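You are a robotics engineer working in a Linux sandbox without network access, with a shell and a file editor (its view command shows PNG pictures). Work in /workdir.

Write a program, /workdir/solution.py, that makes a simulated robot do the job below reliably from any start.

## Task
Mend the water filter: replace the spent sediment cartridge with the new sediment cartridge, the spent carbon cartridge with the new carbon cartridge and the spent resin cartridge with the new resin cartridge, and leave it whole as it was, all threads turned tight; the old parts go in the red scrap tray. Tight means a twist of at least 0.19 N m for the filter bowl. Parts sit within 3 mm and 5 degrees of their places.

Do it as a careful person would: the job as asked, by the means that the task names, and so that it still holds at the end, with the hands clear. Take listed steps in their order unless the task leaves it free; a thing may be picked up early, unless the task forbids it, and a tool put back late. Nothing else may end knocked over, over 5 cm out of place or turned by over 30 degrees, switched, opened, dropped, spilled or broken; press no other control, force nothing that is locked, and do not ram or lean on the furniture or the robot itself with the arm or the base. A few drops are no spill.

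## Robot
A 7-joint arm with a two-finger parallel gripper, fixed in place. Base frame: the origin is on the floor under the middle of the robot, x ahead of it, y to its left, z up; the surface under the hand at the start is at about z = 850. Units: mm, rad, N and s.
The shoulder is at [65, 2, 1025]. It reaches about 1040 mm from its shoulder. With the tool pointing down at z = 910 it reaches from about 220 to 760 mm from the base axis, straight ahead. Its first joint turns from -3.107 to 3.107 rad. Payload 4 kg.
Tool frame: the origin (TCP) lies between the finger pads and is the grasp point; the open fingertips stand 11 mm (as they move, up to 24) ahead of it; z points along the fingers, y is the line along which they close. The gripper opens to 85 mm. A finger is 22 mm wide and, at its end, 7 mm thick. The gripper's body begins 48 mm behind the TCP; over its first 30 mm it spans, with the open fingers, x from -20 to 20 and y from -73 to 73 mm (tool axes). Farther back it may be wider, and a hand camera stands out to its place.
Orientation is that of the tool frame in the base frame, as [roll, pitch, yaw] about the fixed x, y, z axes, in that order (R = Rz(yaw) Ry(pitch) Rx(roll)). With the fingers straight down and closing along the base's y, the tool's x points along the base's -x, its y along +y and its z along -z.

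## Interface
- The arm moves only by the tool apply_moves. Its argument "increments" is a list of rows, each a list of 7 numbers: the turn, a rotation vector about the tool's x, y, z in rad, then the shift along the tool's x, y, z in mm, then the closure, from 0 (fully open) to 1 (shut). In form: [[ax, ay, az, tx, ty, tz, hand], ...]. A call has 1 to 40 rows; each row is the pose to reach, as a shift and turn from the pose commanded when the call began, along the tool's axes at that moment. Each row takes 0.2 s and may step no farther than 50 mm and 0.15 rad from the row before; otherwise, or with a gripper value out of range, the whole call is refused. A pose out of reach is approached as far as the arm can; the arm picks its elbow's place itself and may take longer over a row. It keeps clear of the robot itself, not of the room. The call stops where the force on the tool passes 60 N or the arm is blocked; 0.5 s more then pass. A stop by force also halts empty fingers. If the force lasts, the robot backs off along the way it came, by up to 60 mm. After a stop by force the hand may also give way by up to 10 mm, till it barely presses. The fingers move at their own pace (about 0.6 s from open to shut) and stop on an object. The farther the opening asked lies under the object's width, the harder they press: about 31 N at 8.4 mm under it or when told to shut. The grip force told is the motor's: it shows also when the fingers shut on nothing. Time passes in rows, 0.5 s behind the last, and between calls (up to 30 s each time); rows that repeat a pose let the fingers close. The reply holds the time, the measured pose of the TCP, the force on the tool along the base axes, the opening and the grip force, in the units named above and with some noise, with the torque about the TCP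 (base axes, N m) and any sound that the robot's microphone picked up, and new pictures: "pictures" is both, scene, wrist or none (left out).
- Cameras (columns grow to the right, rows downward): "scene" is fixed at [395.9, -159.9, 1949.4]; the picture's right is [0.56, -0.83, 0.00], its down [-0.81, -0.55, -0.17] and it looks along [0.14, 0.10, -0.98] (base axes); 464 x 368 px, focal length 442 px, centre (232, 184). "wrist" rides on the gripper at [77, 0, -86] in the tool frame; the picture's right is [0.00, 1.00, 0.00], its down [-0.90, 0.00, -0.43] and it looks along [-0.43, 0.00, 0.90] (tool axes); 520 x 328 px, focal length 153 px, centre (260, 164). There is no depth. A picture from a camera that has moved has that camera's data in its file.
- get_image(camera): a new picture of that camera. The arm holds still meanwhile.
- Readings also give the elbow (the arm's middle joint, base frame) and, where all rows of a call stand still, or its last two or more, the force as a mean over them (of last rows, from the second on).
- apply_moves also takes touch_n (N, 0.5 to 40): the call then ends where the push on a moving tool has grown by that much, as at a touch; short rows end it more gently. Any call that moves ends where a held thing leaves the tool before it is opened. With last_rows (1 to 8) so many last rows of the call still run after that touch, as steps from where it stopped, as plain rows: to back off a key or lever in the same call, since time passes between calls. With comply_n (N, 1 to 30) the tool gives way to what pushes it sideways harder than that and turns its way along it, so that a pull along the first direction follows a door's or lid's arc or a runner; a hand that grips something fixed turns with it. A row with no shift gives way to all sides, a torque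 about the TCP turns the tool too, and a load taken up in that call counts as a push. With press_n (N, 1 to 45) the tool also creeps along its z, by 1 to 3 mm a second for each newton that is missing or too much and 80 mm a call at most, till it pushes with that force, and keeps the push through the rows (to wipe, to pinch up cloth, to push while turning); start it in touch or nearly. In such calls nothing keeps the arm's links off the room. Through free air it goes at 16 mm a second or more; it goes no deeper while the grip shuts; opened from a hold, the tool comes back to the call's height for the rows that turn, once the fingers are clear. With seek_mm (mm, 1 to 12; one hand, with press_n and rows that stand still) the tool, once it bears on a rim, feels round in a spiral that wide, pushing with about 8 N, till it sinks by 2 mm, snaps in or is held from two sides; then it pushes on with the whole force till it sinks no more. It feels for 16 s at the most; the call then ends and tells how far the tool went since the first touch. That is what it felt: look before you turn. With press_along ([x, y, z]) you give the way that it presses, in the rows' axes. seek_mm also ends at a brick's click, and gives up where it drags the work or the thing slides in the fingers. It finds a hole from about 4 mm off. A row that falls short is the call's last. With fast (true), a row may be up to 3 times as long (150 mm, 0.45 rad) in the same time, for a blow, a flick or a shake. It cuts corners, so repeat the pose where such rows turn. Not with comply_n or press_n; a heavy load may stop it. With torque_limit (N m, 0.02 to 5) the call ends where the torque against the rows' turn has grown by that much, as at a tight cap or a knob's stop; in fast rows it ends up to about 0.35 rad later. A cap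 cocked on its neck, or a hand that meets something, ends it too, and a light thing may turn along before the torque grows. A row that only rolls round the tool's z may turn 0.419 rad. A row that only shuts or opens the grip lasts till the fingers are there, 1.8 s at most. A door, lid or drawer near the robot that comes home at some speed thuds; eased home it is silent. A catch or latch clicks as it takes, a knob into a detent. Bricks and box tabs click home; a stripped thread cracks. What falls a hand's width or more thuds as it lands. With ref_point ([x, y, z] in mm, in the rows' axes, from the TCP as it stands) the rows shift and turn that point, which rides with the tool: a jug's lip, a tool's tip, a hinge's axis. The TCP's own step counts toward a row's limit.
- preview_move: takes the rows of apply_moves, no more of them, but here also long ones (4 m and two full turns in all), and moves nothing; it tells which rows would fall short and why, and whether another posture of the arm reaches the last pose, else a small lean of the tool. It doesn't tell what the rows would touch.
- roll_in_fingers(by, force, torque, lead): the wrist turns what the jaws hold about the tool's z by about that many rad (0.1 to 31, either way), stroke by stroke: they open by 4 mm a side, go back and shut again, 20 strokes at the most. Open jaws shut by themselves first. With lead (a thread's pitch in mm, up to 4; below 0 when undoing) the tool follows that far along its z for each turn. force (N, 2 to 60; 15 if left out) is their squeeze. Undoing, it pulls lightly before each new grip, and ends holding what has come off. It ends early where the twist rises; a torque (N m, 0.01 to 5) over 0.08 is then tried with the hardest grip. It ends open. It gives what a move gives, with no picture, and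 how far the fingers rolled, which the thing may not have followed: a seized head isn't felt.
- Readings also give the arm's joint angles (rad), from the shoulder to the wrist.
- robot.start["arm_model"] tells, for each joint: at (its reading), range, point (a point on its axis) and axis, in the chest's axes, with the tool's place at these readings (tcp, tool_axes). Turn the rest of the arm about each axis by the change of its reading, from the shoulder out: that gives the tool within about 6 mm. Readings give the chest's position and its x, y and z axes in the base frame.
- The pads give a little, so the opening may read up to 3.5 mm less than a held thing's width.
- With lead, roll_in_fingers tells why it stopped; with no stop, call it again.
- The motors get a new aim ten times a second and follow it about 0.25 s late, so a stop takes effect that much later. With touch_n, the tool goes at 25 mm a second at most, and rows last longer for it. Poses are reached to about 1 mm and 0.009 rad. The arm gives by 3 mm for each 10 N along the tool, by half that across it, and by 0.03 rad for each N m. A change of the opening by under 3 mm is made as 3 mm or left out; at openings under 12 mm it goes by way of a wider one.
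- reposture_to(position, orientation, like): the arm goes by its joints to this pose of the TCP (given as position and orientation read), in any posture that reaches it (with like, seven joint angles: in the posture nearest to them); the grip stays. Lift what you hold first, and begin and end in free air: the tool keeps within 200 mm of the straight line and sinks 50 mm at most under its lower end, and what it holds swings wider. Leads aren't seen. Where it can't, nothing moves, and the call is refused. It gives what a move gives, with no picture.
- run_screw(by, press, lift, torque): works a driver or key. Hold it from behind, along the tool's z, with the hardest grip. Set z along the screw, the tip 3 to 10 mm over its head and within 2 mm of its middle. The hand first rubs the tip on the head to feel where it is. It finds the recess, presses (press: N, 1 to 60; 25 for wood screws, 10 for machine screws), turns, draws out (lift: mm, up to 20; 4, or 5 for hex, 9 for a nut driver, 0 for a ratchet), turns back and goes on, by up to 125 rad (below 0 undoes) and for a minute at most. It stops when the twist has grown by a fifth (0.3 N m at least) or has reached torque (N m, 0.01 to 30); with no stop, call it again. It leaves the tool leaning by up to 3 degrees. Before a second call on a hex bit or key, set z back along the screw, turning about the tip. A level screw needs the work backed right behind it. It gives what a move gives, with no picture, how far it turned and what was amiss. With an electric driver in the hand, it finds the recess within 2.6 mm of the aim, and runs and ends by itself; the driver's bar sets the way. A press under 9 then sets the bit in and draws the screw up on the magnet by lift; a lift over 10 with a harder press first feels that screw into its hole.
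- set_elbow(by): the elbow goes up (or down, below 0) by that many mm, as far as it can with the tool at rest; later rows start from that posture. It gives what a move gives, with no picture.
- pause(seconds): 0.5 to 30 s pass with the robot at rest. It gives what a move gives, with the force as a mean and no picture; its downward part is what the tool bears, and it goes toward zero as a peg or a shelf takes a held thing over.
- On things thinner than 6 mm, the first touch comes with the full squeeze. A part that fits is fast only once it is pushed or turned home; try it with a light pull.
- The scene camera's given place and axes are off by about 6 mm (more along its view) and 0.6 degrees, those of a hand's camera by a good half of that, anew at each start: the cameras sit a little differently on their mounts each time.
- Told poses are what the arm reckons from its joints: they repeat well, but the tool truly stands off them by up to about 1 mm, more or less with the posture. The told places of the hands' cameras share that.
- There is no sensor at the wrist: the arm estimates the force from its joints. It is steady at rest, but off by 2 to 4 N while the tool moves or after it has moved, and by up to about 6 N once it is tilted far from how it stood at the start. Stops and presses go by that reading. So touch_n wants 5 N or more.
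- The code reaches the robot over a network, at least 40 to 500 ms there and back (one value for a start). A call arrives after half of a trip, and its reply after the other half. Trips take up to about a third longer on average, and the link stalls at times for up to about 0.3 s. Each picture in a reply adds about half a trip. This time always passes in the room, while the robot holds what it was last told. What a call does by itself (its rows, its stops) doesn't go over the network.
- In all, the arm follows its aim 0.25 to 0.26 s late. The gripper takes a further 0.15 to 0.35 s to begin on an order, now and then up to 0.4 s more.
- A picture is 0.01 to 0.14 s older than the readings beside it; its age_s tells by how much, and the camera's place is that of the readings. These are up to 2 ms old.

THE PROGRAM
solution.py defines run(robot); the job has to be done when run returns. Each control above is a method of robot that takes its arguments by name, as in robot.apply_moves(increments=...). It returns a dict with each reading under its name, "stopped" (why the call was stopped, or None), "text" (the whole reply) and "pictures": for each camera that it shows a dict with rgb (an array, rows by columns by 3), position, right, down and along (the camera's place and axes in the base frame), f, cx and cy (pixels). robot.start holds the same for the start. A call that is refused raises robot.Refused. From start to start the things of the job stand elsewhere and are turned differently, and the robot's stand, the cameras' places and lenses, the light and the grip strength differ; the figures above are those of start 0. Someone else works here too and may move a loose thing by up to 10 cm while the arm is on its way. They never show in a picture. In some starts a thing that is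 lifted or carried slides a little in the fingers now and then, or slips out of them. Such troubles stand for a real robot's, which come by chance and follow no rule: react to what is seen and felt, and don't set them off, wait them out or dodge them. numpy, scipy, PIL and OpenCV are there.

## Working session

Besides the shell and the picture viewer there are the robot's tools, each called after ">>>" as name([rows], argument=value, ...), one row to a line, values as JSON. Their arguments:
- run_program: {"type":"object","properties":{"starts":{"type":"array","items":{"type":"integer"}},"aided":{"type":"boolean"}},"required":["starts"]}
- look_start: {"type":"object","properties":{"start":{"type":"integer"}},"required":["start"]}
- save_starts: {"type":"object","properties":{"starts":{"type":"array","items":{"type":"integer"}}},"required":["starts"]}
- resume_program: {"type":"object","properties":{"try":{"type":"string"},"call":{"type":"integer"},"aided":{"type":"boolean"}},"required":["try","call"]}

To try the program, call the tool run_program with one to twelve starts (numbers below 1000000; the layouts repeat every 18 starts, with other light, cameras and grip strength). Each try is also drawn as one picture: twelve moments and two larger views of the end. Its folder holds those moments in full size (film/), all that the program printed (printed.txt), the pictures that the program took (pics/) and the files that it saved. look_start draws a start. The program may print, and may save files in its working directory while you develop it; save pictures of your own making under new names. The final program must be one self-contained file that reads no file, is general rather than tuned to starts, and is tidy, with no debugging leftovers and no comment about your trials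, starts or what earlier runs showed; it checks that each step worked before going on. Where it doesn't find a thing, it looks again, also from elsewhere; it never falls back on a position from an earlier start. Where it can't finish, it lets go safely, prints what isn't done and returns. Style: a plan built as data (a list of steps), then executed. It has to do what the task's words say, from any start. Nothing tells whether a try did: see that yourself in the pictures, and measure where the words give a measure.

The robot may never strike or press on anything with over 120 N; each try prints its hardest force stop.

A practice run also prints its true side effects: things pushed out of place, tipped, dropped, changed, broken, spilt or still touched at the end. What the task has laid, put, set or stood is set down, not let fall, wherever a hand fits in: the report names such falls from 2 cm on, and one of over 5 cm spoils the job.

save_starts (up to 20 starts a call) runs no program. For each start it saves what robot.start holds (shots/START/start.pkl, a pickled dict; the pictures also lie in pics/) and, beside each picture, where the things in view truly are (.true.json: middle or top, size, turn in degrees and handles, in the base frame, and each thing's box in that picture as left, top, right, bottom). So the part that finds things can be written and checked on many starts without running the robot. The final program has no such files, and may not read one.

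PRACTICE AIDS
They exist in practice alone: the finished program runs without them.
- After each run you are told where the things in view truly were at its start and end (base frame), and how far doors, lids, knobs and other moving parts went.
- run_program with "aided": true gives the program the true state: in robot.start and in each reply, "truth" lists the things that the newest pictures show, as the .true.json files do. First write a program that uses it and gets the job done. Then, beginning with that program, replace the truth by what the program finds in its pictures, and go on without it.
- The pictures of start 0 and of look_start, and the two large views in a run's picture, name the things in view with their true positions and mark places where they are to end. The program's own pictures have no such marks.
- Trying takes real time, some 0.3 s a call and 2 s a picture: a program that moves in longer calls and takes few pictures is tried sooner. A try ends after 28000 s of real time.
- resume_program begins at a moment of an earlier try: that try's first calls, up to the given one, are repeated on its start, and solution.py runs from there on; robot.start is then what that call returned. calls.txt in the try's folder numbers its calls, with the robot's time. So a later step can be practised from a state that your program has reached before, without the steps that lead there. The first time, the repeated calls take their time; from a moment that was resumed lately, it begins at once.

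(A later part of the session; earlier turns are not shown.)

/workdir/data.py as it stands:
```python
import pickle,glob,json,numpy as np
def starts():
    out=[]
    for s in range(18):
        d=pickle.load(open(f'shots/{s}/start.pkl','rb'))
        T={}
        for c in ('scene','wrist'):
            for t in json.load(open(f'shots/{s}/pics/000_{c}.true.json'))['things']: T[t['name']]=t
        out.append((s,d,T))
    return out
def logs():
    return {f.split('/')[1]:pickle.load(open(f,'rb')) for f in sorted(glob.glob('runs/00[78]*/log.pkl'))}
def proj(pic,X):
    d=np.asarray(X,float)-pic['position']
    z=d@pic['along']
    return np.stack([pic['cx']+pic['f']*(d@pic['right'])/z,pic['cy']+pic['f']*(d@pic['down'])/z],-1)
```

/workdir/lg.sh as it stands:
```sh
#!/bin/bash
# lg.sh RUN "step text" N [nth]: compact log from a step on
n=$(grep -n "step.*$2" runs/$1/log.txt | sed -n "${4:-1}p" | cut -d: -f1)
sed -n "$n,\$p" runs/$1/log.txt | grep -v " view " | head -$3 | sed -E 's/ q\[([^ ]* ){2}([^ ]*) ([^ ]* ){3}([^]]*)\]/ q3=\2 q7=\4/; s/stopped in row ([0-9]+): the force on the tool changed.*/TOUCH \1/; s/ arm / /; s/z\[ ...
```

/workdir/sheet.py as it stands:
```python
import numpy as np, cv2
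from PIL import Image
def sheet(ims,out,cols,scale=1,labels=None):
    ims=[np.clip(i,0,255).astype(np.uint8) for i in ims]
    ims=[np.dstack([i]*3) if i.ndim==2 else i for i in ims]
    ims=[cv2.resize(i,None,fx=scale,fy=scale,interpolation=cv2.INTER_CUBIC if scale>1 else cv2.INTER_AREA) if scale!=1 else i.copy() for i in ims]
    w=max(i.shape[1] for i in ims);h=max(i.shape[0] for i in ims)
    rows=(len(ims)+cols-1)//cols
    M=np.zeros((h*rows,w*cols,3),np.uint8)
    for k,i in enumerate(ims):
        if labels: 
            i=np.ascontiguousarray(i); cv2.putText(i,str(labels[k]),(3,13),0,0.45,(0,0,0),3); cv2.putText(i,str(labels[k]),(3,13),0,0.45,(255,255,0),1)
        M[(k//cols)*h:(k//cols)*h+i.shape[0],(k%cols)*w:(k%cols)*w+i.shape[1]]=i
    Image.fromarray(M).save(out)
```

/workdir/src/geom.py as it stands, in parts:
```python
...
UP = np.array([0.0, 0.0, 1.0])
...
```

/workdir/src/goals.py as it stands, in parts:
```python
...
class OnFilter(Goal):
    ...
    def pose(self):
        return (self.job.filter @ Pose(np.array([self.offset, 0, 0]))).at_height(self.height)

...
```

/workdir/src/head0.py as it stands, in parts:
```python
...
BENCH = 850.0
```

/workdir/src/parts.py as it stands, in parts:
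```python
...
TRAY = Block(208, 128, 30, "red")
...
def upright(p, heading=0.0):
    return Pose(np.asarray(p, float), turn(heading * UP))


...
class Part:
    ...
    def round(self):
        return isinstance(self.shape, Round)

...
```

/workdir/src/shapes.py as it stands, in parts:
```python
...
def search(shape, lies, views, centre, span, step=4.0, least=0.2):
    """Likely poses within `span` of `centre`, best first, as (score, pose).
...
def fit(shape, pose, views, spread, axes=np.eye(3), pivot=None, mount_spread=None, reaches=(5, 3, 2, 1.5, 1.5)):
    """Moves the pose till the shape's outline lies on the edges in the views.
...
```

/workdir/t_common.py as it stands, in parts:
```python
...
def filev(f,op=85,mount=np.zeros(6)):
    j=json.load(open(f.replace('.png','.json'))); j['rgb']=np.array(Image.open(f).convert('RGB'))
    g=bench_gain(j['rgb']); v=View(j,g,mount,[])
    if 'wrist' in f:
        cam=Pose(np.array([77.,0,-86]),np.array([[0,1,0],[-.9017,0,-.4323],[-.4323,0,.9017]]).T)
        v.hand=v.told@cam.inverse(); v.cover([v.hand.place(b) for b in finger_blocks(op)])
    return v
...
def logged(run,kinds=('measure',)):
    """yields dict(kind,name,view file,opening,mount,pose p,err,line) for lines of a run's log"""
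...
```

```bash
cd /workdir && ./lg.sh 012_start12 "unscrew" 80 | tail -n +9 | cut -c1-130; ./lg.sh 012_start3 "unscrew" 62 | tail -n 18 | cut -c1-130
```

```text
  86.6 #54 [733.3 12.7 1028.3] z[0.08 0.00 -1.00] o68.5 F[-0 0 0] M0.12 q3=0.04 q7=-1.49
  89.6 #55 [735.5 13.0 977.4] z[0.01 0.00 -1.00] o68.5 F[-1 -1 -1] M0.11 q3=0.04 q7=-1.49
  89.6 measure sediment bowl 0.90 73 [735.7 12.7 885.8] h49.5  ERR[-0.3 -0.3 -0.9] tilt0
  91.3 #57 [735.4 13.1 977.5] o68.5 F[-0 -0 0] M0.02 q3=0.04 q7=-1.50
  93.4 #58 [735.4 13.1 977.6] o49.3 F[-0 -1 0] M0.03 q3=0.04 q7=-1.50
  96.2 #59 [735.1 13.0 978.0] o49.3 F[-5 -1 -0] M-0.05 q3=-0.05 q7=-0.51
  98.4 #60 [735.3 12.3 978.8] z[-0.01 -0.00 -1.00] o49.3 F[-6 -2 -5] M0.02 q3=-0.13 q7=0.48
 100.7 #61 [735.8 12.1 979.3] o49.3 F[-6 -4 -4] M-0.08 q3=-0.21 q7=1.47
 103.4 #62 [735.5 12.1 979.4] o67.9 F[0 -1 0] M-0.06 q3=-0.21 q7=1.47
 107.2 #63 [735.6 14.2 980.3] z[-0.00 0.01 -1.00] o67.9 F[1 0 1] M-0.12 q3=-0.03 q7=-0.39
 110.0 #64 [735.5 12.5 979.2] o67.9 F[-1 -0 0] M0.06 q3=0.09 q7=-1.49
 112.1 #65 [735.4 12.5 979.5] o49.6 F[-0 0 0] M0.05 q3=0.09 q7=-1.49
 114.3 #66 [735.7 12.7 980.0] o49.6 F[-0 0 -4] M0.05 q3=-0.00 q7=-0.50
 116.6 #67 [735.7 12.9 980.5] o49.6 F[2 1 -5] M0.04 q3=-0.09 q7=0.48
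 119.0 #68 [735.6 13.1 980.9] o49.6 F[-1 -1 -5] M-0.03 q3=-0.18 q7=1.47
 121.3 #69 [735.6 13.1 981.0] o68.8 F[0 0 -0] M-0.10 q3=-0.18 q7=1.47
 125.1 #70 [735.0 13.1 982.5] o68.8 F[-0 1 -1] M0.02 q3=0.00 q7=-0.38
 127.9 #71 [735.4 12.7 979.9] o68.8 F[1 -1 -0] M0.03 q3=0.12 q7=-1.48
 130.0 #72 [735.4 12.7 980.3] o49.9 F[0 -0 -0] M-0.01 q3=0.12 q7=-1.48
 132.2 #73 [735.7 12.7 981.1] o49.9 F[-2 -1 -6] M-0.07 q3=0.02 q7=-0.49
 134.5 #74 [735.6 12.8 981.5] o49.9 F[1 1 -5] M-0.15 q3=-0.07 q7=0.49
 136.8 #75 [735.4 12.9 981.8] o49.9 F[-3 0 -5] M-0.05 q3=-0.16 q7=1.48
 139.2 #76 [735.4 12.9 981.9] o67.9 F[0 0 -1] M0.00 q3=-0.16 q7=1.48
 143.0 #77 [735.9 12.4 983.9] o67.9 F[1 -0 1] M0.10 q3=0.01 q7=-0.37
 145.8 #78 [735.5 13.6 981.4] z[-0.00 -0.01 -1.00] o67.9 F[-0 -0 1] M-0.09 q3=0.12 q7=-1.48
 147.7 #79 [735.6 13.6 981.9] o49.3 F[-1 -0 0] M-0.06 q3=0.12 q7=-1.48
 150.0 #80 [734.8 13.0 982.4] o49.3 F[-3 1 -4] M0.07 q3=0.03 q7=-0.49
 152.2 #81 [734.8 12.5 982.9] z[0.00 0.01 -1.00] o49.3 F[-2 -2 -6] M-0.10 q3=-0.07 q7=0.49
 154.5 #82 [735.0 12.6 983.6] o49.3 F[2 -1 -3] M-0.02 q3=-0.15 q7=1.48
 156.5 #83 [734.6 12.5 983.9] z[-0.00 0.01 -1.00] o68.8 F[0 -0 1] M0.00 q3=-0.15 q7=1.48
 160.3 #84 [735.7 14.2 985.0] z[0.01 -0.00 -1.00] o68.5 F[-0 0 0] M0.08 q3=0.03 q7=-0.38
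 163.1 #85 [735.7 13.0 984.0] o68.8 F[0 -1 -1] M-0.11 q3=0.14 q7=-1.47
 165.5 #86 [735.6 13.0 984.1] o48.7 F[0 -0 -0] M-0.13 q3=0.14 q7=-1.47
 167.8 #87 [735.4 12.8 984.8] o48.7 F[-3 2 -5] M-0.13 q3=0.05 q7=-0.48
 170.0 #88 [735.4 12.8 985.3] o48.7 F[3 -1 -4] M-0.16 q3=-0.04 q7=0.50
 172.4 #89 [735.2 12.7 985.5] o48.7 F[2 0 -6] M0.01 q3=-0.13 q7=1.49
 174.7 #90 [735.2 12.7 985.6] o67.9 F[-1 1 -2] M0.02 q3=-0.13 q7=1.49
 178.6 #91 [735.2 13.6 987.9] z[0.01 -0.01 -1.00] o67.9 F[-1 -0 -0] M-0.07 q3=0.05 q7=-0.38
 181.4 #92 [735.8 12.6 984.2] o67.9 F[-0 0 0] M0.00 q3=0.15 q7=-1.48
 183.5 #93 [735.5 12.6 984.4] o49.6 F[0 -0 0] M-0.05 q3=0.15 q7=-1.48
 185.8 #94 [735.7 12.4 989.3] o49.6 F[0 2 -0] M-0.15 q3=0.07 q7=-0.49
 188.1 #95 [735.6 12.6 999.3] z[0.01 -0.01 -1.00] o49.6 F[-1 -0 -0] M-0.08 q3=0.00 q7=0.50
 188.1 hold sediment bowl 0.67 54 chg [-0.3 0.5 0.8] hold [-0.0 -0.5 91.0] ax[0.002 0.000 -1.000]  ERR[0.6 0.9 -0.4] tilt1
 189.9 #97 [731.0 12.5 1015.2] z[0.04 0.00 -1.00] o49.6 F[1 -0 -1] M-0.08 q3=-0.01 q7=0.50
 192.2 #98 [722.4 12.9 1080.1] z[0.13 -0.01 -0.99] o49.6 F[1 -0 -1] M-0.08 q3=-0.01 q7=0.50
 195.2 #99 [551.6 34.6 1104.8] z[0.01 0.01 -1.00] o49.6 F[0 1 -1] M-0.04 q3=0.05 q7=0.03
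 195.2 hold sediment bowl 0.91 74 chg [0.0 -0.1 -0.5] hold [-0.0 -0.4 91.5] ax[0.002 0.000 -1.000]  ERR[0.9 0.4 -0.4] tilt0
 195.2 place sediment bowl [551.9 36.1 850.0] h4.2
 196.9 #101 [552.0 35.3 1106.6] o49.6 F[-0 -0 -0] M-0.06 q3=0.05 q7=0.01
 199.1 #102 [551.2 36.1 963.5] o49.6 F[0 1 -0] M0.10 q3=0.04 q7=0.02
 199.1 hold sediment bowl 0.91 74 chg [-0.0 0.1 -0.0] hold [-0.0 -0.6 91.5] ax[0.002 0.000 -1.000]  ERR[0.4 0.7 -0.7] tilt0
 200.8 #104 [552.0 35.2 963.2] o49.6 F[0 0 -1] M0.05 q3=0.04 q7=0.02
 204.0 #105 [551.2 35.5 941.4] o49.6 F[-2 1 0] M0.28 q3=0.04 q7=0.02 TOUCH 12
 204.0 hold sediment bowl 0.93 75 chg [0.0 -0.1 0.2] hold [-0.0 -0.5 91.3] ax[0.002 0.000 -1.000]  ERR[0.2 0.9 -0.6] tilt0
 204.0 lower sediment bowl [-0.9 -0.3 0.1] True
 204.0 hold sediment bowl 0.91 74 chg [0.0 -0.1 0.0] hold [-0.0 -0.4 91.2] ax[0.002 0.000 -1.000]  ERR[0.2 0.8 -0.5] tilt0
 206.4 #108 [552.4 35.9 941.3] o63.9 F[0 0 -0] M0.17 q3=0.04 q7=0.02
 208.4 #109 [552.3 35.8 1008.3] o63.9 F[1 -0 -1] M-0.09 q3=0.04 q7=0.01
 210.1 #110 [551.9 35.8 1032.6] o84.9 F[0 -2 0] M-0.14 q3=0.04 q7=0.01
 210.1 measure sediment bowl 1.00 81 [552.5 35.9 850.5] h4.0  ERR[0.5 0.9 0.8] tilt0
 149.9 #89 [548.1 30.9 985.2] o48.8 F[-5 -0 -6] M0.05 q3=-0.43 q7=1.32
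 152.4 #90 [548.1 30.9 985.2] o68.0 F[-2 0 -2] M0.07 q3=-0.43 q7=1.32
 156.1 #91 [548.7 31.5 986.5] o68.0 F[-1 0 0] M0.19 q3=0.01 q7=-0.37
 158.7 #92 [548.4 30.7 985.0] o68.0 F[-0 -1 2] M0.19 q3=0.27 q7=-1.39
 160.5 #93 [548.0 30.6 985.3] o49.1 F[-3 -0 1] M0.23 q3=0.27 q7=-1.39
 162.6 #94 [548.8 30.5 986.8] o49.1 F[-1 1 -0] M0.16 q3=0.05 q7=-0.48
 164.7 #95 [548.5 30.6 994.7] z[-0.00 -0.01 -1.00] o49.1 F[-1 -0 -1] M0.07 q3=-0.18 q7=0.42
 164.7 hold sediment bowl 0.60 49 chg [0.2 -0.3 -0.2] hold [0.1 0.4 92.6] ax[-0.004 -0.000 -1.000]  ERR[-0.5 -1.0 -0.6] tilt1
 166.2 #97 [548.0 30.5 1011.0] o49.1 F[-1 -1 -3] M0.10 q3=-0.18 q7=0.42
 168.2 #98 [548.3 30.0 1082.2] z[-0.00 -0.01 -1.00] o49.1 F[-1 -1 -1] M0.30 q3=-0.18 q7=0.44
 172.0 #99 [446.1 -288.4 1106.6] o49.1 F[-1 0 -1] M0.05 q3=0.18 q7=0.07
 172.0 hold sediment bowl 0.95 77 chg [-1.1 0.9 -0.4] hold [-1.4 0.3 93.0] ax[0.007 0.000 -1.000]  ERR[-0.9 0.1 -1.1] tilt1
 172.0 place sediment bowl [444.2 -288.1 850.0] h-36.9
 173.3 #101 [444.8 -287.9 1108.5] z[0.01 -0.00 -1.00] o49.1 F[0 0 -2] M0.11 q3=0.18 q7=0.06
 175.3 #102 [444.9 -287.8 964.9] o49.1 F[-2 0 -0] M0.18 q3=0.17 q7=0.08
 175.3 hold sediment bowl 0.86 70 chg [-0.0 -0.1 -0.2] hold [-1.4 0.4 93.3] ax[0.007 0.000 -1.000]  ERR[-1.0 -0.5 -1.1] tilt0
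 176.6 #104 [445.0 -288.9 964.8] o49.1 F[-2 1 -1] M0.19 q3=0.17 q7=0.08
 179.7 #105 [444.6 -288.3 942.5] z[0.01 -0.01 -1.00] o49.1 F[-2 2 0] M0.29 q3=0.17 q7=0.08 TOUCH 12
```

```bash
cd /workdir && python3 build.py
```

```text
1744 lines
```

>>> run_program(starts=[0,3,10,12,14], aided=true)

```text
start 0: the program ran to its end; ended at 1030 s after 580 calls; force stops 0; side effects: none; picture: runs/013_start0/film.png
truly, at the start (base frame, mm): water filter base middle [585.0, -44.0, 876.0], turned -90.0 degrees; new sediment cartridge middle [685.0, 203.0, 896.0], turned -127.0 degrees; new carbon cartridge middle [538.0, 329.0, 896.0], turned -125.0 degrees; new resin cartridge middle [719.0, 329.0, 896.0], turned -13.0 degrees; steady bar middle [585.0, -44.0, 995.0], turned -90.0 degrees; filter bowl middle [585.0, 38.0, 943.0], turned -90.0 degrees; filter bowl middle [585.0, -44.0, 943.0], turned -90.0 degrees; filter bowl middle [585.0, -126.0, 943.0], turned -90.0 degrees; spent sediment cartridge middle [585.0, 38.0, 932.0], turned -90.0 degrees; spent carbon cartridge middle [585.0, -44.0, 932.0], turned -90.0 degrees; spent resin cartridge middle [585.0, -126.0, 932.0], turned -90.0 degrees; red scrap tray top [605.0, -321.0, 854.0], turned -87.0 degrees; toilet roll middle [335.0, 40.0, 900.0], turned -77.0 degrees; empty shampoo bottle middle [435.0, -140.0, 907.0], turned -93.0 degrees; guest soap middle [335.0, 240.0, 862.0], turned -88.0 degrees
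truly, at the end (base frame, mm): water filter base middle [585.0, -44.0, 876.0], turned -90.0 degrees; new sediment cartridge middle [585.0, 39.0, 932.0], turned -142.0 degrees; new carbon cartridge middle [584.0, -44.0, 932.0], turned -165.0 degrees; new resin cartridge middle [584.0, -127.0, 932.0], turned -53.0 degrees; steady bar middle [585.0, -43.0, 995.0], turned -90.0 degrees; filter bowl middle [585.0, 38.0, 943.0], turned -45.0 degrees; filter bowl middle [585.0, -44.0, 943.0], turned -36.0 degrees; filter bowl middle [584.0, -126.0, 943.0], turned -45.0 degrees; spent sediment cartridge middle [579.0, -256.0, 900.0], turned -124.0 degrees; spent carbon cartridge middle [633.0, -384.0, 900.0], turned -50.0 degrees; spent resin cartridge middle [624.0, -254.0, 900.0], turned -101.0 degrees; red scrap tray top [605.0, -321.0, 854.0], turned -87.0 degrees; empty shampoo bottle middle [435.0, -140.0, 907.0], turned -93.0 degrees; toilet roll middle [335.0, 40.0, 900.0], turned -77.0 degrees; nail lamp start button middle [817.0, -51.0, 958.0], slid to -0.0 (shut 0.0, open 3.0); guest soap middle [335.0, 240.0, 862.0], turned -88.0 degrees
truly, parts that move: nail lamp start button slides from 0 (shut) to 3 (open) mm: -0 at the start, -0 to -0 on the way, -0 at the end; saturday lid of the weekly pill box turns from 0 (shut) to 120 (open) degrees: -0 at the start, -0 to -0 on the way, -0 at the end; uv sanitizer start button slides from 0 (shut) to 3 (open) mm: -0 at the start, -0 to -0 on the way, -0 at the end; uv sanitizer lid turns from 0 (shut) to 105 (open) degrees: -0 at the start, -0 to -0 on the way, -0 at the end; battery tester button slides from 0 (shut) to 3 (open) mm: -0 at the start, -0 to -0 on the way, -0 at the end; friday lid of the weekly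 pill box turns from 0 (shut) to 120 (open) degrees: -0 at the start, -0 to -0 on the way, -0 at the end; toothbrush button slides from 0 (shut) to 3 (open) mm: -0 at the start, -0 to -0 on the way, -0 at the end
put the carbon bowl back: it slipped out of the fingers
The filter is mended.

start 3: the program ran to its end; ended at 1046 s after 553 calls; force stops 0; side effects: none; picture: runs/013_start3/film.png
truly, at the start (base frame, mm): water filter base middle [587.0, -41.0, 876.0], turned -63.0 degrees; new sediment cartridge middle [688.0, 230.0, 896.0], turned 49.0 degrees; new carbon cartridge middle [668.0, 302.0, 896.0], turned -34.0 degrees; new resin cartridge middle [488.0, 231.0, 896.0], turned 86.0 degrees; steady bar middle [587.0, -41.0, 995.0], turned -63.0 degrees; filter bowl middle [549.0, 32.0, 943.0], turned -63.0 degrees; filter bowl middle [587.0, -41.0, 943.0], turned -63.0 degrees; filter bowl middle [625.0, -114.0, 943.0], turned -63.0 degrees; spent sediment cartridge middle [549.0, 32.0, 932.0], turned -63.0 degrees; spent carbon cartridge middle [587.0, -41.0, 932.0], turned -63.0 degrees; spent resin cartridge middle [625.0, -114.0, 932.0], turned -63.0 degrees; red scrap tray top [621.0, -314.0, 854.0], turned -102.0 degrees; empty shampoo bottle middle [385.0, -140.0, 907.0], turned -93.0 degrees; toilet roll middle [285.0, 40.0, 900.0], turned -77.0 degrees
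truly, at the end (base frame, mm): water filter base middle [586.0, -41.0, 876.0], turned -63.0 degrees; new sediment cartridge middle [549.0, 32.0, 932.0], turned 33.0 degrees; new carbon cartridge middle [586.0, -41.0, 932.0], turned -65.0 degrees; new resin cartridge middle [624.0, -114.0, 932.0], turned 46.0 degrees; steady bar middle [587.0, -41.0, 995.0], turned -63.0 degrees; filter bowl middle [549.0, 32.0, 943.0], turned -15.0 degrees; filter bowl middle [586.0, -41.0, 943.0], turned -16.0 degrees; filter bowl middle [623.0, -114.0, 943.0], turned -15.0 degrees; spent sediment cartridge middle [589.0, -373.0, 900.0], turned -101.0 degrees; spent carbon cartridge middle [618.0, -244.0, 900.0], turned -127.0 degrees; spent resin cartridge middle [602.0, -309.0, 900.0], turned -104.0 degrees; red scrap tray top [621.0, -314.0, 854.0], turned -102.0 degrees; empty shampoo bottle middle [383.0, -139.0, 907.0], turned -92.0 degrees; toilet roll middle [285.0, 40.0, 900.0], turned -77.0 degrees; nail lamp start button middle [767.0, -51.0, 958.0], slid to -0.0 (shut 0.0, open 3.0); nail lamp middle [800.0, -15.0, 903.0], turned -90.0 degrees
truly, parts that move: nail lamp start button slides from 0 (shut) to 3 (open) mm: -0 at the start, -0 to -0 on the way, -0 at the end; uv sanitizer start button slides from 0 (shut) to 3 (open) mm: -0 at the start, -0 to -0 on the way, -0 at the end; uv sanitizer lid turns from 0 (shut) to 105 (open) degrees: -0 at the start, -0 to -0 on the way, -0 at the end; battery tester button slides from 0 (shut) to 3 (open) mm: -0 at the start, -0 to -0 on the way, -0 at the end; saturday lid of the weekly pill box turns from 0 (shut) to 120 (open) degrees: -0 at the start, -0 to -0 on the way, -0 at the end
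The filter is mended.

start 10: the program ran to its end; ended at 1177 s after 621 calls; force stops 0; side effects: none; picture: runs/013_start10/film.png
truly, at the start (base frame, mm): water filter base middle [282.0, -533.0, 876.0], turned -94.0 degrees; new sediment cartridge middle [606.0, -343.0, 896.0], turned 60.0 degrees; new carbon cartridge middle [482.0, -469.0, 896.0], turned -91.0 degrees; new resin cartridge middle [465.0, -238.0, 896.0], turned 33.0 degrees; steady bar middle [282.0, -533.0, 995.0], turned -94.0 degrees; filter bowl middle [288.0, -451.0, 943.0], turned -94.0 degrees; filter bowl middle [282.0, -533.0, 943.0], turned -94.0 degrees; filter bowl middle [276.0, -614.0, 943.0], turned -94.0 degrees; spent sediment cartridge middle [288.0, -451.0, 932.0], turned -94.0 degrees; spent carbon cartridge middle [282.0, -533.0, 932.0], turned -94.0 degrees; spent resin cartridge middle [276.0, -614.0, 932.0], turned -94.0 degrees; red scrap tray top [130.0, -773.0, 854.0], turned -131.0 degrees; toilet roll middle [124.0, -279.0, 900.0], turned -122.0 degrees; empty shampoo bottle middle [67.0, -477.0, 907.0], turned -138.0 degrees; guest soap middle [265.0, -138.0, 862.0], turned -133.0 degrees; amber shade middle [392.0, -96.0, 857.0], turned -134.0 degrees
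truly, at the end (base frame, mm): water filter base middle [281.0, -532.0, 876.0], turned -95.0 degrees; new sediment cartridge middle [287.0, -451.0, 932.0], turned 29.0 degrees; new carbon cartridge middle [280.0, -532.0, 932.0], turned 157.0 degrees; new resin cartridge middle [274.0, -613.0, 932.0], turned -7.0 degrees; steady bar middle [280.0, -532.0, 995.0], turned -94.0 degrees; filter bowl middle [287.0, -450.0, 943.0], turned -48.0 degrees; filter bowl middle [281.0, -532.0, 943.0], turned -49.0 degrees; filter bowl middle [274.0, -614.0, 943.0], turned -49.0 degrees; spent sediment cartridge middle [116.0, -757.0, 900.0], turned -117.0 degrees; spent carbon cartridge middle [158.0, -711.0, 900.0], turned -132.0 degrees; spent resin cartridge middle [68.0, -810.0, 900.0], turned -136.0 degrees; toilet roll middle [124.0, -279.0, 900.0], turned -122.0 degrees; empty shampoo bottle middle [65.0, -477.0, 907.0], turned -138.0 degrees; guest soap middle [265.0, -138.0, 862.0], turned -133.0 degrees; nail lamp start button middle [400.0, -685.0, 958.0], slid to -0.0 (shut 0.0, open 3.0); new cartridge tray middle [502.0, -304.0, 854.0], turned -135.0 degrees
truly, parts that move: nail lamp start button slides from 0 (shut) to 3 (open) mm: -0 at the start, -0 to -0 on the way, -0 at the end; uv sanitizer lid turns from 0 (shut) to 105 (open) degrees: -0 at the start, -0 to -0 on the way, -0 at the end; uv sanitizer start button slides from 0 (shut) to 3 (open) mm: -0 at the start, -0 to -0 on the way, -0 at the end; battery tester button slides from 0 (shut) to 3 (open) mm: -0 at the start, -0 to -0 on the way, -0 at the end; toothbrush button slides from 0 (shut) to 3 (open) mm: -0 at the start, -0 to -0 on the way, -0 at the end; saturday lid of the weekly pill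 box turns from 0 (shut) to 120 (open) degrees: -0 at the start, -0 to -0 on the way, -0 at the end; friday lid of the weekly pill box turns from 0 (shut) to 120 (open) degrees: -0 at the start, -0 to -0 on the way, -0 at the end
put the spent sediment cartridge in the scrap tray: there is no way to put the spent sediment cartridge down
The filter is mended.

start 12: the program ran to its end; ended at 1194 s after 569 calls; force stops 0; side effects: none; picture: runs/013_start12/film.png
truly, at the start (base frame, mm): water filter base middle [682.0, -50.0, 876.0], turned -130.0 degrees; new sediment cartridge middle [593.0, 203.0, 896.0], turned -36.0 degrees; new carbon cartridge middle [587.0, 323.0, 896.0], turned 63.0 degrees; new resin cartridge middle [765.0, 188.0, 896.0], turned 22.0 degrees; steady bar middle [682.0, -50.0, 995.0], turned -130.0 degrees; filter bowl middle [736.0, 13.0, 943.0], turned -130.0 degrees; filter bowl middle [682.0, -50.0, 943.0], turned -130.0 degrees; filter bowl middle [629.0, -112.0, 943.0], turned -130.0 degrees; spent sediment cartridge middle [736.0, 13.0, 932.0], turned -130.0 degrees; spent carbon cartridge middle [682.0, -50.0, 932.0], turned -130.0 degrees; spent resin cartridge middle [629.0, -112.0, 932.0], turned -130.0 degrees; red scrap tray top [675.0, -316.0, 854.0], turned -99.0 degrees; empty shampoo bottle middle [485.0, -140.0, 907.0], turned -93.0 degrees; toilet roll middle [385.0, 40.0, 900.0], turned -77.0 degrees; red scrap tray middle [675.0, -316.0, 865.0], turned -99.0 degrees
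truly, at the end (base frame, mm): water filter base middle [681.0, -47.0, 876.0], turned -131.0 degrees; new sediment cartridge middle [735.0, 15.0, 932.0], turned -56.0 degrees; new carbon cartridge middle [681.0, -47.0, 932.0], turned 27.0 degrees; new resin cartridge middle [627.0, -109.0, 932.0], turned -4.0 degrees; steady bar middle [681.0, -47.0, 995.0], turned -131.0 degrees; filter bowl middle [735.0, 14.0, 943.0], turned -83.0 degrees; filter bowl middle [681.0, -47.0, 943.0], turned -80.0 degrees; filter bowl middle [627.0, -109.0, 943.0], turned -85.0 degrees; spent sediment cartridge middle [663.0, -249.0, 900.0], turned -153.0 degrees; spent carbon cartridge middle [643.0, -380.0, 900.0], turned -160.0 degrees; spent resin cartridge middle [677.0, -317.0, 900.0], turned -102.0 degrees; red scrap tray top [675.0, -316.0, 854.0], turned -99.0 degrees; toilet roll middle [385.0, 40.0, 900.0], turned -77.0 degrees; empty shampoo bottle middle [485.0, -140.0, 907.0], turned -93.0 degrees; guest soap middle [385.0, 240.0, 862.0], turned -88.0 degrees
truly, parts that move: nail lamp start button slides from 0 (shut) to 3 (open) mm: -0 at the start, -0 to -0 on the way, -0 at the end; uv sanitizer start button slides from 0 (shut) to 3 (open) mm: -0 at the start, -0 to -0 on the way, -0 at the end; uv sanitizer lid turns from 0 (shut) to 105 (open) degrees: -0 at the start, -0 to -0 on the way, -0 at the end; saturday lid of the weekly pill box turns from 0 (shut) to 120 (open) degrees: -0 at the start, -0 to -0 on the way, -0 at the end; friday lid of the weekly pill box turns from 0 (shut) to 120 (open) degrees: -0 at the start, -0 to -0 on the way, -0 at the end; battery tester button slides from 0 (shut) to 3 (open) mm: -0 at the start, -0 to -0 on the way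, -0 at the end
The filter is mended.

start 14: the program ran to its end; ended at 1238 s after 579 calls; force stops 0; side effects: none; picture: runs/013_start14/film.png
truly, at the start (base frame, mm): water filter base middle [514.0, 216.0, 876.0], turned -110.0 degrees; new sediment cartridge middle [671.0, 432.0, 896.0], turned -148.0 degrees; new carbon cartridge middle [488.0, 405.0, 896.0], turned 83.0 degrees; new resin cartridge middle [658.0, 638.0, 896.0], turned -150.0 degrees; steady bar middle [514.0, 216.0, 995.0], turned -110.0 degrees; filter bowl middle [542.0, 293.0, 943.0], turned -110.0 degrees; filter bowl middle [514.0, 216.0, 943.0], turned -110.0 degrees; filter bowl middle [487.0, 139.0, 943.0], turned -110.0 degrees; spent sediment cartridge middle [542.0, 293.0, 932.0], turned -110.0 degrees; spent carbon cartridge middle [514.0, 216.0, 932.0], turned -110.0 degrees; spent resin cartridge middle [487.0, 139.0, 932.0], turned -110.0 degrees; red scrap tray top [549.0, -59.0, 854.0], turned -87.0 degrees; empty shampoo bottle middle [385.0, 110.0, 907.0], turned -93.0 degrees; toilet roll middle [285.0, 290.0, 900.0], turned -77.0 degrees; red scrap tray middle [549.0, -59.0, 865.0], turned -87.0 degrees
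truly, at the end (base frame, mm): water filter base middle [514.0, 216.0, 876.0], turned -110.0 degrees; new carbon cartridge middle [514.0, 215.0, 932.0], turned -159.0 degrees; new resin cartridge middle [487.0, 138.0, 932.0], turned -132.0 degrees; steady bar middle [513.0, 216.0, 995.0], turned -110.0 degrees; filter bowl middle [542.0, 293.0, 943.0], turned -86.0 degrees; filter bowl middle [514.0, 216.0, 943.0], turned -155.0 degrees; filter bowl middle [486.0, 139.0, 943.0], turned -63.0 degrees; spent sediment cartridge middle [521.0, 6.0, 900.0], turned -141.0 degrees; spent carbon cartridge middle [528.0, -125.0, 900.0], turned -150.0 degrees; spent resin cartridge middle [569.0, 9.0, 900.0], turned -126.0 degrees; red scrap tray top [549.0, -59.0, 854.0], turned -87.0 degrees; empty shampoo bottle middle [385.0, 110.0, 907.0], turned -93.0 degrees; toilet roll middle [285.0, 290.0, 900.0], turned -77.0 degrees; nail lamp start button middle [767.0, 199.0, 958.0], slid to -0.0 (shut 0.0, open 3.0); red scrap tray middle [549.0, -59.0, 865.0], turned -87.0 degrees
truly, parts that move: nail lamp start button slides from 0 (shut) to 3 (open) mm: -0 at the start, -0 to -0 on the way, -0 at the end; uv sanitizer lid turns from 0 (shut) to 105 (open) degrees: -0 at the start, -0 to -0 on the way, -0 at the end; uv sanitizer start button slides from 0 (shut) to 3 (open) mm: -0 at the start, -0 to -0 on the way, -0 at the end; battery tester button slides from 0 (shut) to 3 (open) mm: -0 at the start, -0 to -0 on the way, -0 at the end; toothbrush button slides from 0 (shut) to 3 (open) mm: -0 at the start, -0 to -0 on the way, -0 at the end; saturday lid of the weekly pill box turns from 0 (shut) to 120 (open) degrees: -0 at the start, -0 to -0 on the way, -0 at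 the end
The filter is mended.
```

```bash
cd /workdir; cp solution.py dev_013.py; for s in 0 3 10 12 14; do echo "== $s"; grep -E " arm .*\] .*[0-9]\.[0-9]{1,3} *$" runs/013_start$s/log.txt | sed -E 's/.*(o[0-9.]+).*q\[([^ ]* ){2}([^ ]*) ([^ ]* ){3}([^]]*)\]/q3=\3 q7=\5/; s/the twist at the wrist rose to the torque asked for/TIGHT/' | tr '\n' ';'; echo; grep -E " lower " runs/013_start$s/log.txt | awk '{$1="";$2="";print}' | sed 's/ cartridge//; s/True//' | tr '\n' ';' | tr -s ' '; echo; done
```

```text
== 0
q3=0.20 q7=-0.65 TIGHT 15.446;q3=0.24 q7=-0.76 TIGHT 15.429;q3=0.27 q7=-0.67 TIGHT 15.429;
 steady bar [0.5 0.9 -0.2] ; sediment bowl [-0.3 -0.1 -0.9] ; spent sediment [0.0 0.5 0.1] ; new sediment [-2.5 0.1 -1.0] ; sediment bowl [0.9 0.2 0.6] ; carbon bowl [-0.2 0.5 0.4] ; spent carbon [-0.2 0.4 0.6] ; new carbon [0.2 0.0 0.1] ; carbon bowl [1.0 0.2 0.3] ; resin bowl [0.1 0.4 -1.0] ; spent resin [0.9 -0.5 0.6] ; new resin [0.6 -0.5 0.5] ; resin bowl [-0.2 -0.2 0.3] ; steady bar [-0.1 0.6 0.1] ;
== 3
q3=0.30 q7=-0.55 TIGHT 15.603;q3=0.25 q7=-0.81 TIGHT 15.551;q3=0.25 q7=-0.81 TIGHT 15.691;
 steady bar [0.2 -0.1 0.5] ; sediment bowl [-0.0 0.7 -1.6] ; spent sediment [-0.7 -0.7 0.1] ; new sediment [-2.7 -0.3 -1.2] ; sediment bowl [-0.3 -0.4 -0.1] ; carbon bowl [-0.4 -0.7 0.2] ; spent carbon [0.7 -0.2 -0.2] ; new carbon [-2.3 0.4 -0.1] ; carbon bowl [-0.1 -0.3 0.0] ; resin bowl [-0.0 0.1 -0.7] ; spent resin [-1.4 0.3 0.5] ; new resin [-1.7 0.9 0.1] ; resin bowl [0.5 -0.1 -0.1] ; steady bar [0.7 0.2 0.0] ;
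== 10
q3=0.47 q7=-0.54 TIGHT 15.603;q3=0.45 q7=-0.57 TIGHT 15.691;q3=0.33 q7=-0.67 TIGHT 15.533;
 steady bar [-0.1 0.1 0.3] ; sediment bowl [-0.4 -0.5 -0.7] ; spent sediment [-0.8 1.1 26.7] ; spent sediment [0.8 2.4 27.0] ; spent sediment [-1.3 2.9 26.0] ; spent sediment [-0.5 0.5 26.5] ; spent sediment [-0.5 1.1 27.0] ; spent sediment [0.1 -0.0 1.1] ; new sediment [-0.9 3.0 -0.8] ; sediment bowl [0.1 -0.7 0.3] ; carbon bowl [0.3 -0.5 0.9] ; spent carbon [-0.1 0.9 1.0] ; new carbon [-0.8 2.2 0.1] ; carbon bowl [0.3 -0.8 0.4] ; resin bowl [0.2 -0.3 0.1] ; spent resin [-0.2 -0.5 2.1] ; new resin [-0.7 2.6 0.5] ; resin bowl [0.3 -0.6 0.6] ; steady bar [-0.4 0.2 0.4] ;
== 12
q3=0.08 q7=-0.73 TIGHT 15.638;q3=0.16 q7=-0.59 TIGHT 15.533;q3=0.21 q7=-0.62 TIGHT 15.708;
 steady bar [0.4 -0.9 0.3] ; sediment bowl [0.7 0.6 1.5] ; spent sediment [0.2 -0.2 0.4] ; new sediment [3.7 0.4 18.2] ; sediment bowl [0.3 0.9 0.9] ; carbon bowl [1.5 1.2 -1.0] ; spent carbon [0.9 -0.1 0.8] ; new carbon [-0.2 -0.4 -0.3] ; carbon bowl [-1.9 1.1 8.1] ; resin bowl [-0.6 -0.5 0.5] ; spent resin [-0.4 -0.3 0.2] ; new resin [0.4 0.4 0.2] ; resin bowl [0.4 -0.1 0.4] ; steady bar [0.6 0.6 -0.1] ;
== 14
q3=0.01 q7=-0.72 TIGHT 15.533;q3=0.30 q7=-0.71 TIGHT 15.603;q3=0.55 q7=-0.56 TIGHT 15.341;
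 steady bar [0.7 -0.2 0.1] ; sediment bowl [0.5 0.4 0.5] ; spent sediment [0.3 0.3 0.6] ; new sediment [2.7 1.7 17.7] ; sediment bowl [0.3 0.8 0.4] ; carbon bowl [-0.3 0.4 -0.9] ; spent carbon [0.7 -0.4 1.0] ; new carbon [-2.4 -0.9 -0.1] ; carbon bowl [0.8 0.4 0.2] ; resin bowl [-1.0 -0.4 -1.6] ; spent resin [-2.0 -0.0 0.5] ; new resin [0.6 -0.9 -0.8] ; new resin [-1.3 -0.7 0.1] ; resin bowl [0.5 0.4 0.4] ; steady bar [-0.5 0.2 -0.3] ;
```

```bash
cd /workdir && ./lg.sh 013_start0 "carbon bowl back" 42 | tail -n 32 | sed -E 's/ M-?[0-9.]+ q3.*q7=[-0-9.]+//'; echo; ./lg.sh 013_start10 "spent sediment" 50 | grep -E "grasp|place|step|lower|hold" | cut -c1-130
```

```text
 558.0 hold carbon bowl 0.93 75 chg [-0.1 -0.1 0.1] hold [1.5 0.1 91.1] ax[-0.002 -0.000 -1.000]  ERR[1.0 -0.8 -0.6] tilt0
 559.3 #342 [431.4 -300.6 957.5] o49.5 F[-1 1 -3]
 560.7 #343 [430.9 -299.4 1076.0] o0.8 F[-0 2 -3] stopped in row 5: the held thing left the tool; the commanded pose is now the measured one
 560.7 step ===== put the carbon bowl back @343
 561.7 #344 [430.7 -299.4 1076.2] o0.0 F[-1 2 -2]
 564.4 #345 [371.7 -251.4 1179.9] z[0.19 -0.16 -0.97] o85.0 F[-1 0 -0]
 569.7 #348 [411.8 -280.3 1079.5] o85.0 F[-0 1 -1]
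 569.7 inspect carbon bowl [('0.75', '[432.0 -296.1 852.0] h0.0'), ('0.56', '[441.0 -302.1 886.0] h0.0'), ('0.30', '[524.3 -287.1 878.0] ax[-1.000 0.000 0.000]')]
 569.7 measure carbon bowl 0.89 64 [433.9 -298.0 852.5] h0.0  ERR[0.9 -1.0 2.8] tilt0
 569.7 grasp carbon bowl 0 OnFilter [433.9 -298.0 944.5] ax[0.000 0.000 -1.000] [0.00 1.10 -0.00]
 571.6 #351 [434.2 -298.3 1049.9] o85.0 F[-1 1 -1]
 571.6 measure carbon bowl 0.94 77 [434.3 -298.1 852.1] h0.0  ERR[1.3 -1.1 2.4] tilt0
 573.0 #353 [434.4 -298.2 994.8] o68.2 F[-1 0 -1]
 573.0 measure carbon bowl 0.90 148 [434.1 -297.8 850.8] h0.0  ERR[1.1 -0.8 1.1] tilt0
 574.1 #355 [433.8 -297.4 994.0] o68.2 F[-1 1 -2]
 576.9 #356 [434.1 -297.6 942.4] o68.2 F[-0 0 -0]
 576.9 measure carbon bowl 0.88 72 [434.0 -297.8 849.7] h0.0  ERR[1.0 -0.8 -0.0] tilt0
 578.8 #358 [434.1 -297.7 942.6] o49.9 F[-0 0 -0]
 578.8 hold carbon bowl 0.94 76 chg [-0.1 -0.2 -0.0] hold [0.5 0.2 93.0] ax[-0.005 0.000 -1.000]  ERR[1.1 -0.8 -1.1] tilt0
 580.3 #360 [434.1 -297.6 958.6] o49.9 F[-1 1 -2]
 584.0 #361 [496.6 -36.5 1106.8] o49.9 F[1 1 -2]
 584.0 hold carbon bowl 0.89 72 chg [-0.0 -0.0 0.6] hold [0.5 0.2 92.4] ax[-0.005 0.000 -1.000]  ERR[0.7 -0.8 -0.3] tilt0
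 584.0 filter 0.96 157 [585.6 -44.8 886.0] h90.2 chg [0.2 0.0 -0.0] ['[0.6 -0.8]']
 584.0 place carbon bowl [585.6 -44.8 893.4] h-4.9
 585.7 #363 [585.4 -45.2 1107.3] o49.9 F[-0 1 -2]
 586.9 #364 [585.0 -44.3 1081.5] o49.9 F[0 0 -1]
 586.9 hold carbon bowl 0.95 77 chg [-0.0 -0.2 -0.4] hold [0.5 0.4 92.7] ax[-0.005 0.000 -1.000]  ERR[1.1 -0.6 0.1] tilt0
 588.0 #366 [586.9 -44.6 1081.3] z[-0.01 -0.00 -1.00] o49.9 F[0 1 -1]
 589.0 #367 [584.8 -44.1 1080.5] o49.9 F[-0 1 -1]
 589.9 #368 [586.0 -44.4 1081.0] o49.9 F[-2 2 -1]
 593.5 #369 [585.9 -44.7 1005.8] o49.9 F[-1 1 -1]
 596.6 #370 [586.1 -44.7 986.3] o49.9 F[-1 0 -0] TOUCH 12

 193.8 step ===== put the spent sediment in the scrap tray @112
 197.4 grasp spent sediment 48 InTray [287.0 -450.9 970.0] ax[0.067 -0.133 -0.989] [0.00 0.99 0.00]
 208.8 hold spent sediment 0.86 60 chg [-1.0 2.2 -0.1] hold [-13.6 -0.1 82.1] ax[0.175 0.000 -0.985]  ERR[-0.7 -0.2 0.5] tilt0
 214.2 hold spent sediment 0.74 52 chg [-0.2 0.0 0.1] hold [-13.6 0.1 81.9] ax[0.175 0.000 -0.985]  ERR[-0.1 0.4 0.4] tilt5
 214.2 place spent sediment [184.7 -679.8 854.0] h-102.5
 217.9 hold spent sediment 0.49 34 chg [-0.0 0.0 0.4] hold [-13.5 0.1 81.5] ax[0.175 0.000 -0.985]  ERR[-0.2 -0.9 1.1] tilt1
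 221.2 hold spent sediment 0.64 45 chg [-0.2 0.0 -1.3] hold [-13.8 0.3 82.9] ax[0.175 0.000 -0.985]  ERR[-0.6 -0.9 -0.4] tilt1
 223.2 hold spent sediment 0.70 49 chg [-0.1 0.0 1.0] hold [-13.6 0.3 81.8] ax[0.175 0.000 -0.985]  ERR[-0.2 -1.1 0.7] tilt0
 223.2 lower spent sediment [-0.8 1.1 26.7] True
 223.2 hold spent sediment 0.63 44 chg [-0.1 0.0 -0.2] hold [-13.7 0.4 82.0] ax[0.175 0.000 -0.985]  ERR[-0.2 -1.0 0.5] tilt0
 223.2 hold spent sediment 0.63 44 chg [-0.0 0.0 0.0] hold [-13.6 0.4 82.0] ax[0.175 0.000 -0.985]  ERR[-0.3 -1.0 0.5] tilt0
 228.6 hold spent sediment 0.74 52 chg [-0.3 -0.0 0.7] hold [-13.5 0.7 81.3] ax[0.175 0.000 -0.985]  ERR[-0.3 -1.2 0.7] tilt4
 228.6 place spent sediment [184.9 -679.3 854.0] h-79.6
 232.2 hold spent sediment 0.65 45 chg [0.4 0.1 0.2] hold [-13.4 0.3 81.1] ax[0.175 0.000 -0.985]  ERR[-0.3 -0.8 0.6] tilt0
 235.4 hold spent sediment 0.75 51 chg [-0.4 2.3 0.2] hold [-15.7 0.2 80.4] ax[0.203 0.000 -0.979]  ERR[0.0 -0.2 0.9] tilt0
 237.4 hold spent sediment 0.76 52 chg [-0.0 -0.0 0.1] hold [-15.7 0.2 80.3] ax[0.203 0.000 -0.979]  ERR[-0.4 -1.0 1.0] tilt1
 237.4 lower spent sediment [0.8 2.4 27.0] True
 237.4 hold spent sediment 0.75 51 chg [0.0 0.0 0.2] hold [-15.7 0.2 80.2] ax[0.203 0.000 -0.979]  ERR[-0.4 -1.0 1.2] tilt1
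 237.4 hold spent sediment 0.78 53 chg [-0.0 -0.0 -0.0] hold [-15.7 0.2 80.2] ax[0.203 0.000 -0.979]  ERR[-0.4 -1.0 1.2] tilt1
 242.3 hold spent sediment 0.87 59 chg [0.1 0.0 0.6] hold [-15.6 0.1 79.6] ax[0.203 0.000 -0.979]  ERR[0.1 -0.9 1.7] tilt1
 242.3 place spent sediment [184.8 -679.3 854.0] h-79.6
 246.2 hold spent sediment 0.65 44 chg [-0.1 -0.0 0.2] hold [-15.5 0.2 79.5] ax[0.203 0.000 -0.979]  ERR[0.1 -1.0 1.4] tilt1
```

```bash
cd /workdir && ./lg.sh 013_start12 "new sediment" 40 | grep -vE "inspect|step" | tail -n 32 | sed -E 's/ M-?[0-9.]+ q3.*q7=[-0-9.]+//; s/new sediment //' | cut -c1-150;  ./lg.sh 013_start14 "new sediment" 40 | grep -E "hold|filter|place|TOUCH|since" | sed -E 's/ M-?[0-9.]+ q3.*q7=[-0-9.]+//; s/new sediment //' | cut -c1-150
cat > t9.py <<'EOF'
from t_common import *
run='runs/013_start10'
E=[e for e in logged(run,('view',)) if 'spent sediment' in e['step'] and 'wrist' in e['line']]
first=[e for e in logged(run,('view',)) if 'wrist' in e['line']][1]
pick=[first,E[0],E[5],E[6]]
ims=[np.array(Image.open(e['f']).convert('RGB')) for e in pick]
Image.fromarray(cv2.resize(np.vstack([np.hstack(ims[:2]),np.hstack(ims[2:])]),None,fx=1.2,fy=1.2,interpolation=cv2.INTER_CUBIC)).save('v/a.png')
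lies = [upright(BENCH * UP, a) for a in np.arange(30) * np.pi / 30]
for e in pick:
    v=filev(e['f'],e['op'],e['mount'])
    for s,p in search(TRAY,lies,[v],np.array([282,-533,0]),600,step=6,least=0.5)[:3]:
        f=fit(TRAY,p,[v],[6,6,0,0,0,.06]); print(e['f'][-13:],round(s,2),p.p,np.round(f.pose.p),round(f.support,2),f.count,round(np.degrees(f.pose.heading)))
EOF
python3 t9.py
```

```text
 254.5 #143 [595.2 203.2 973.7] z[0.14 0.06 -0.99] o55.2 F[-0 1 0]
 254.5 measure 0.87 186 [593.8 203.0 850.6] h0.0  ERR[0.8 0.0 0.6] tilt0
 256.2 #145 [593.0 202.8 972.2] z[0.14 0.05 -0.99] o54.9 F[-1 0 0]
 258.6 #146 [593.8 203.2 934.0] z[0.14 0.05 -0.99] o54.9 F[-1 0 0]
 258.6 measure 0.86 92 [593.6 203.4 849.9] h0.0  ERR[0.6 0.4 -0.1] tilt0
 261.2 #148 [594.3 203.2 935.1] z[0.14 0.05 -0.99] o36.9 F[-1 0 0]
 261.2 hold 0.85 61 chg [-0.1 0.3 0.0] hold [-13.3 -0.3 84.1] ax[0.149 0.000 -0.989]  ERR[0.7 0.2 -0.1] tilt0
 263.1 #150 [594.7 203.6 951.2] z[0.14 0.05 -0.99] o36.9 F[0 1 -2]
 267.0 #151 [592.2 -42.5 1099.5] z[0.15 0.00 -0.99] o36.9 F[-1 1 -1]
 267.0 hold 0.81 60 chg [-0.0 0.3 -3.2] hold [-13.8 -0.5 87.3] ax[0.149 0.000 -0.989]  ERR[0.6 0.0 -0.9] tilt0
 267.0 filter 0.99 137 [682.2 -48.5 886.0] h50.1 chg [-0.3 0.6 -0.0] ['[0.2 0.5]']
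 267.0 place [734.8 14.4 886.0] h1.5
 269.9 #153 [732.0 13.2 1102.8] z[0.19 0.01 -0.98] o36.9 F[-1 0 -0]
 271.9 #154 [735.9 13.5 1001.9] z[0.16 0.00 -0.99] o36.9 F[-1 -1 -0]
 271.9 hold 0.89 65 chg [4.2 0.1 1.8] hold [-9.3 -0.6 86.2] ax[0.106 -0.000 -0.994]  ERR[2.9 0.1 1.2] tilt1
 273.6 #156 [734.7 14.2 999.6] z[0.10 0.00 -0.99] o36.9 F[-1 1 -1]
 276.0 #157 [734.2 14.0 990.0] z[0.10 0.00 -0.99] o36.9 F[-1 0 -1] TOUCH 8
 276.0 hold 0.89 65 chg [4.7 0.2 1.2] hold [-4.5 -0.7 85.6] ax[0.065 -0.000 -0.998]  ERR[5.7 0.8 2.4] tilt3
 278.1 #159 [734.4 14.2 990.0] z[0.10 0.00 -0.99] o36.9 F[-1 0 0] TOUCH 4
 278.1 hold 0.90 65 chg [0.0 -0.0 -0.3] hold [-4.6 -0.6 85.8] ax[0.065 -0.000 -0.998]  ERR[4.9 0.8 2.1] tilt3
 284.6 #161 [737.0 14.5 973.7] z[0.10 -0.00 -1.00] o36.9 F[-0 -0 -0] stopped in row 4: it sank and bears again, or is held from two sides; the 
 286.3 #162 [736.6 14.4 973.6] z[0.10 0.00 -0.99] o36.9 F[-1 -0 0] TOUCH 4
 286.3 lower [3.7 0.4 18.2] True
 286.3 hold 0.63 46 chg [-0.0 0.1 0.4] hold [-4.5 -0.7 85.4] ax[0.065 -0.000 -0.998]  ERR[3.1 1.2 2.1] tilt0
 288.4 #164 [736.9 14.2 973.6] z[0.11 0.00 -0.99] o36.9 F[-6 -1 14]
 290.2 #165 [737.0 14.1 973.6] z[0.11 0.00 -0.99] o51.5 F[0 -1 -0]
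 292.0 #166 [737.7 14.8 1013.5] z[0.10 -0.00 -0.99] o51.5 F[-1 0 -0]
 293.2 #167 [737.3 13.5 1024.5] z[0.11 0.00 -0.99] o51.5 F[-0 -1 0]
 294.4 #168 [737.6 13.9 1050.0] z[0.11 0.00 -0.99] o85.2 F[-1 1 0]
 294.4 measure 0.80 86 [736.4 14.5 887.3] h1.5  ERR[0.4 0.5 1.3] tilt0
 294.4 grasp sediment bowl 18 OnFilter [552.0 36.6 943.5] ax[0.295 0.022 -0.955] [-0.00 0.66 -0.00]
 298.0 #170 [551.6 36.9 1049.4] z[0.29 0.02 -0.96] o85.2 F[0 -2 0]
 269.7 hold 0.76 53 chg [-0.1 0.1 -0.9] hold [-24.2 -0.1 81.3] ax[0.289 0.000 -0.957]  ERR[0.4 0.4 -1.1] tilt0
 276.3 hold 0.37 26 chg [0.0 0.0 0.0] hold [-24.2 -0.1 81.3] ax[0.289 -0.000 -0.957]  ERR[-0.2 0.1 -0.8] tilt0
 276.3 filter 0.89 133 [513.9 216.2 886.0] h70.3 chg [-0.3 -0.0 -0.0] ['[-0.1 0.2]']
 276.3 place [541.6 293.4 886.0] h31.4
 281.4 hold 0.79 55 chg [4.5 2.8 1.6] hold [-18.7 -0.2 81.3] ax[0.235 -0.000 -0.972]  ERR[2.1 1.2 0.3] tilt0
 285.9 #157 [541.0 292.8 986.1] z[0.20 0.12 -0.97] o37.1 F[1 -1 0] TOUCH 9
 285.9 hold 0.72 49 chg [2.6 1.1 1.0] hold [-15.7 0.2 81.0] ax[0.207 -0.000 -0.978]  ERR[4.1 1.8 1.7] tilt3
 288.1 #159 [541.8 293.2 986.0] z[0.19 0.12 -0.97] o37.1 F[1 -1 1] TOUCH 4
 288.1 hold 0.72 50 chg [-0.2 0.3 0.1] hold [-15.7 -0.2 80.9] ax[0.207 -0.000 -0.978]  ERR[3.5 2.5 1.6] tilt3
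 294.5 #162 [543.1 294.1 969.9] z[0.22 0.13 -0.97] o37.1 F[-0 -2 2] TOUCH 4
 294.5 hold 0.64 44 chg [-4.8 -3.1 -1.2] hold [-21.6 0.0 80.6] ax[0.266 0.000 -0.964]  ERR[0.2 0.1 0.4] tilt1
007_wrist.png 0.75 [ 144. -743.  850.] [ 156. -755.  850.] 0.39 33 51
007_wrist.png 0.6 [ 174. -731.  850.] [ 178. -734.  850.] 0.35 31 49
007_wrist.png 0.54 [ 108. -731.  850.] [ 105. -732.  850.] 0.11 12 24
138_wrist.png 0.69 [ 138. -737.  850.] [ 144. -741.  850.] 0.13 12 57
138_wrist.png 0.6 [ 168. -725.  850.] [ 173. -729.  850.] 0.36 32 49
138_wrist.png 0.53 [ 126. -707.  850.] [ 121. -709.  850.] 0.06 7 17
152_wrist.png 1.0 [ 132. -773.  850.] [ 131. -773.  850.] 0.88 145 48
152_wrist.png 0.55 [ 156. -749.  850.] [ 154. -747.  850.] 0.51 83 48
152_wrist.png 0.55 [ 108. -797.  850.] [ 111. -796.  850.] 0.55 91 48
155_wrist.png 0.92 [ 132. -773.  850.] [ 129. -775.  850.] 0.88 99 49
155_wrist.png 0.55 [ 150. -743.  850.] [ 154. -747.  850.] 0.59 75 49
```

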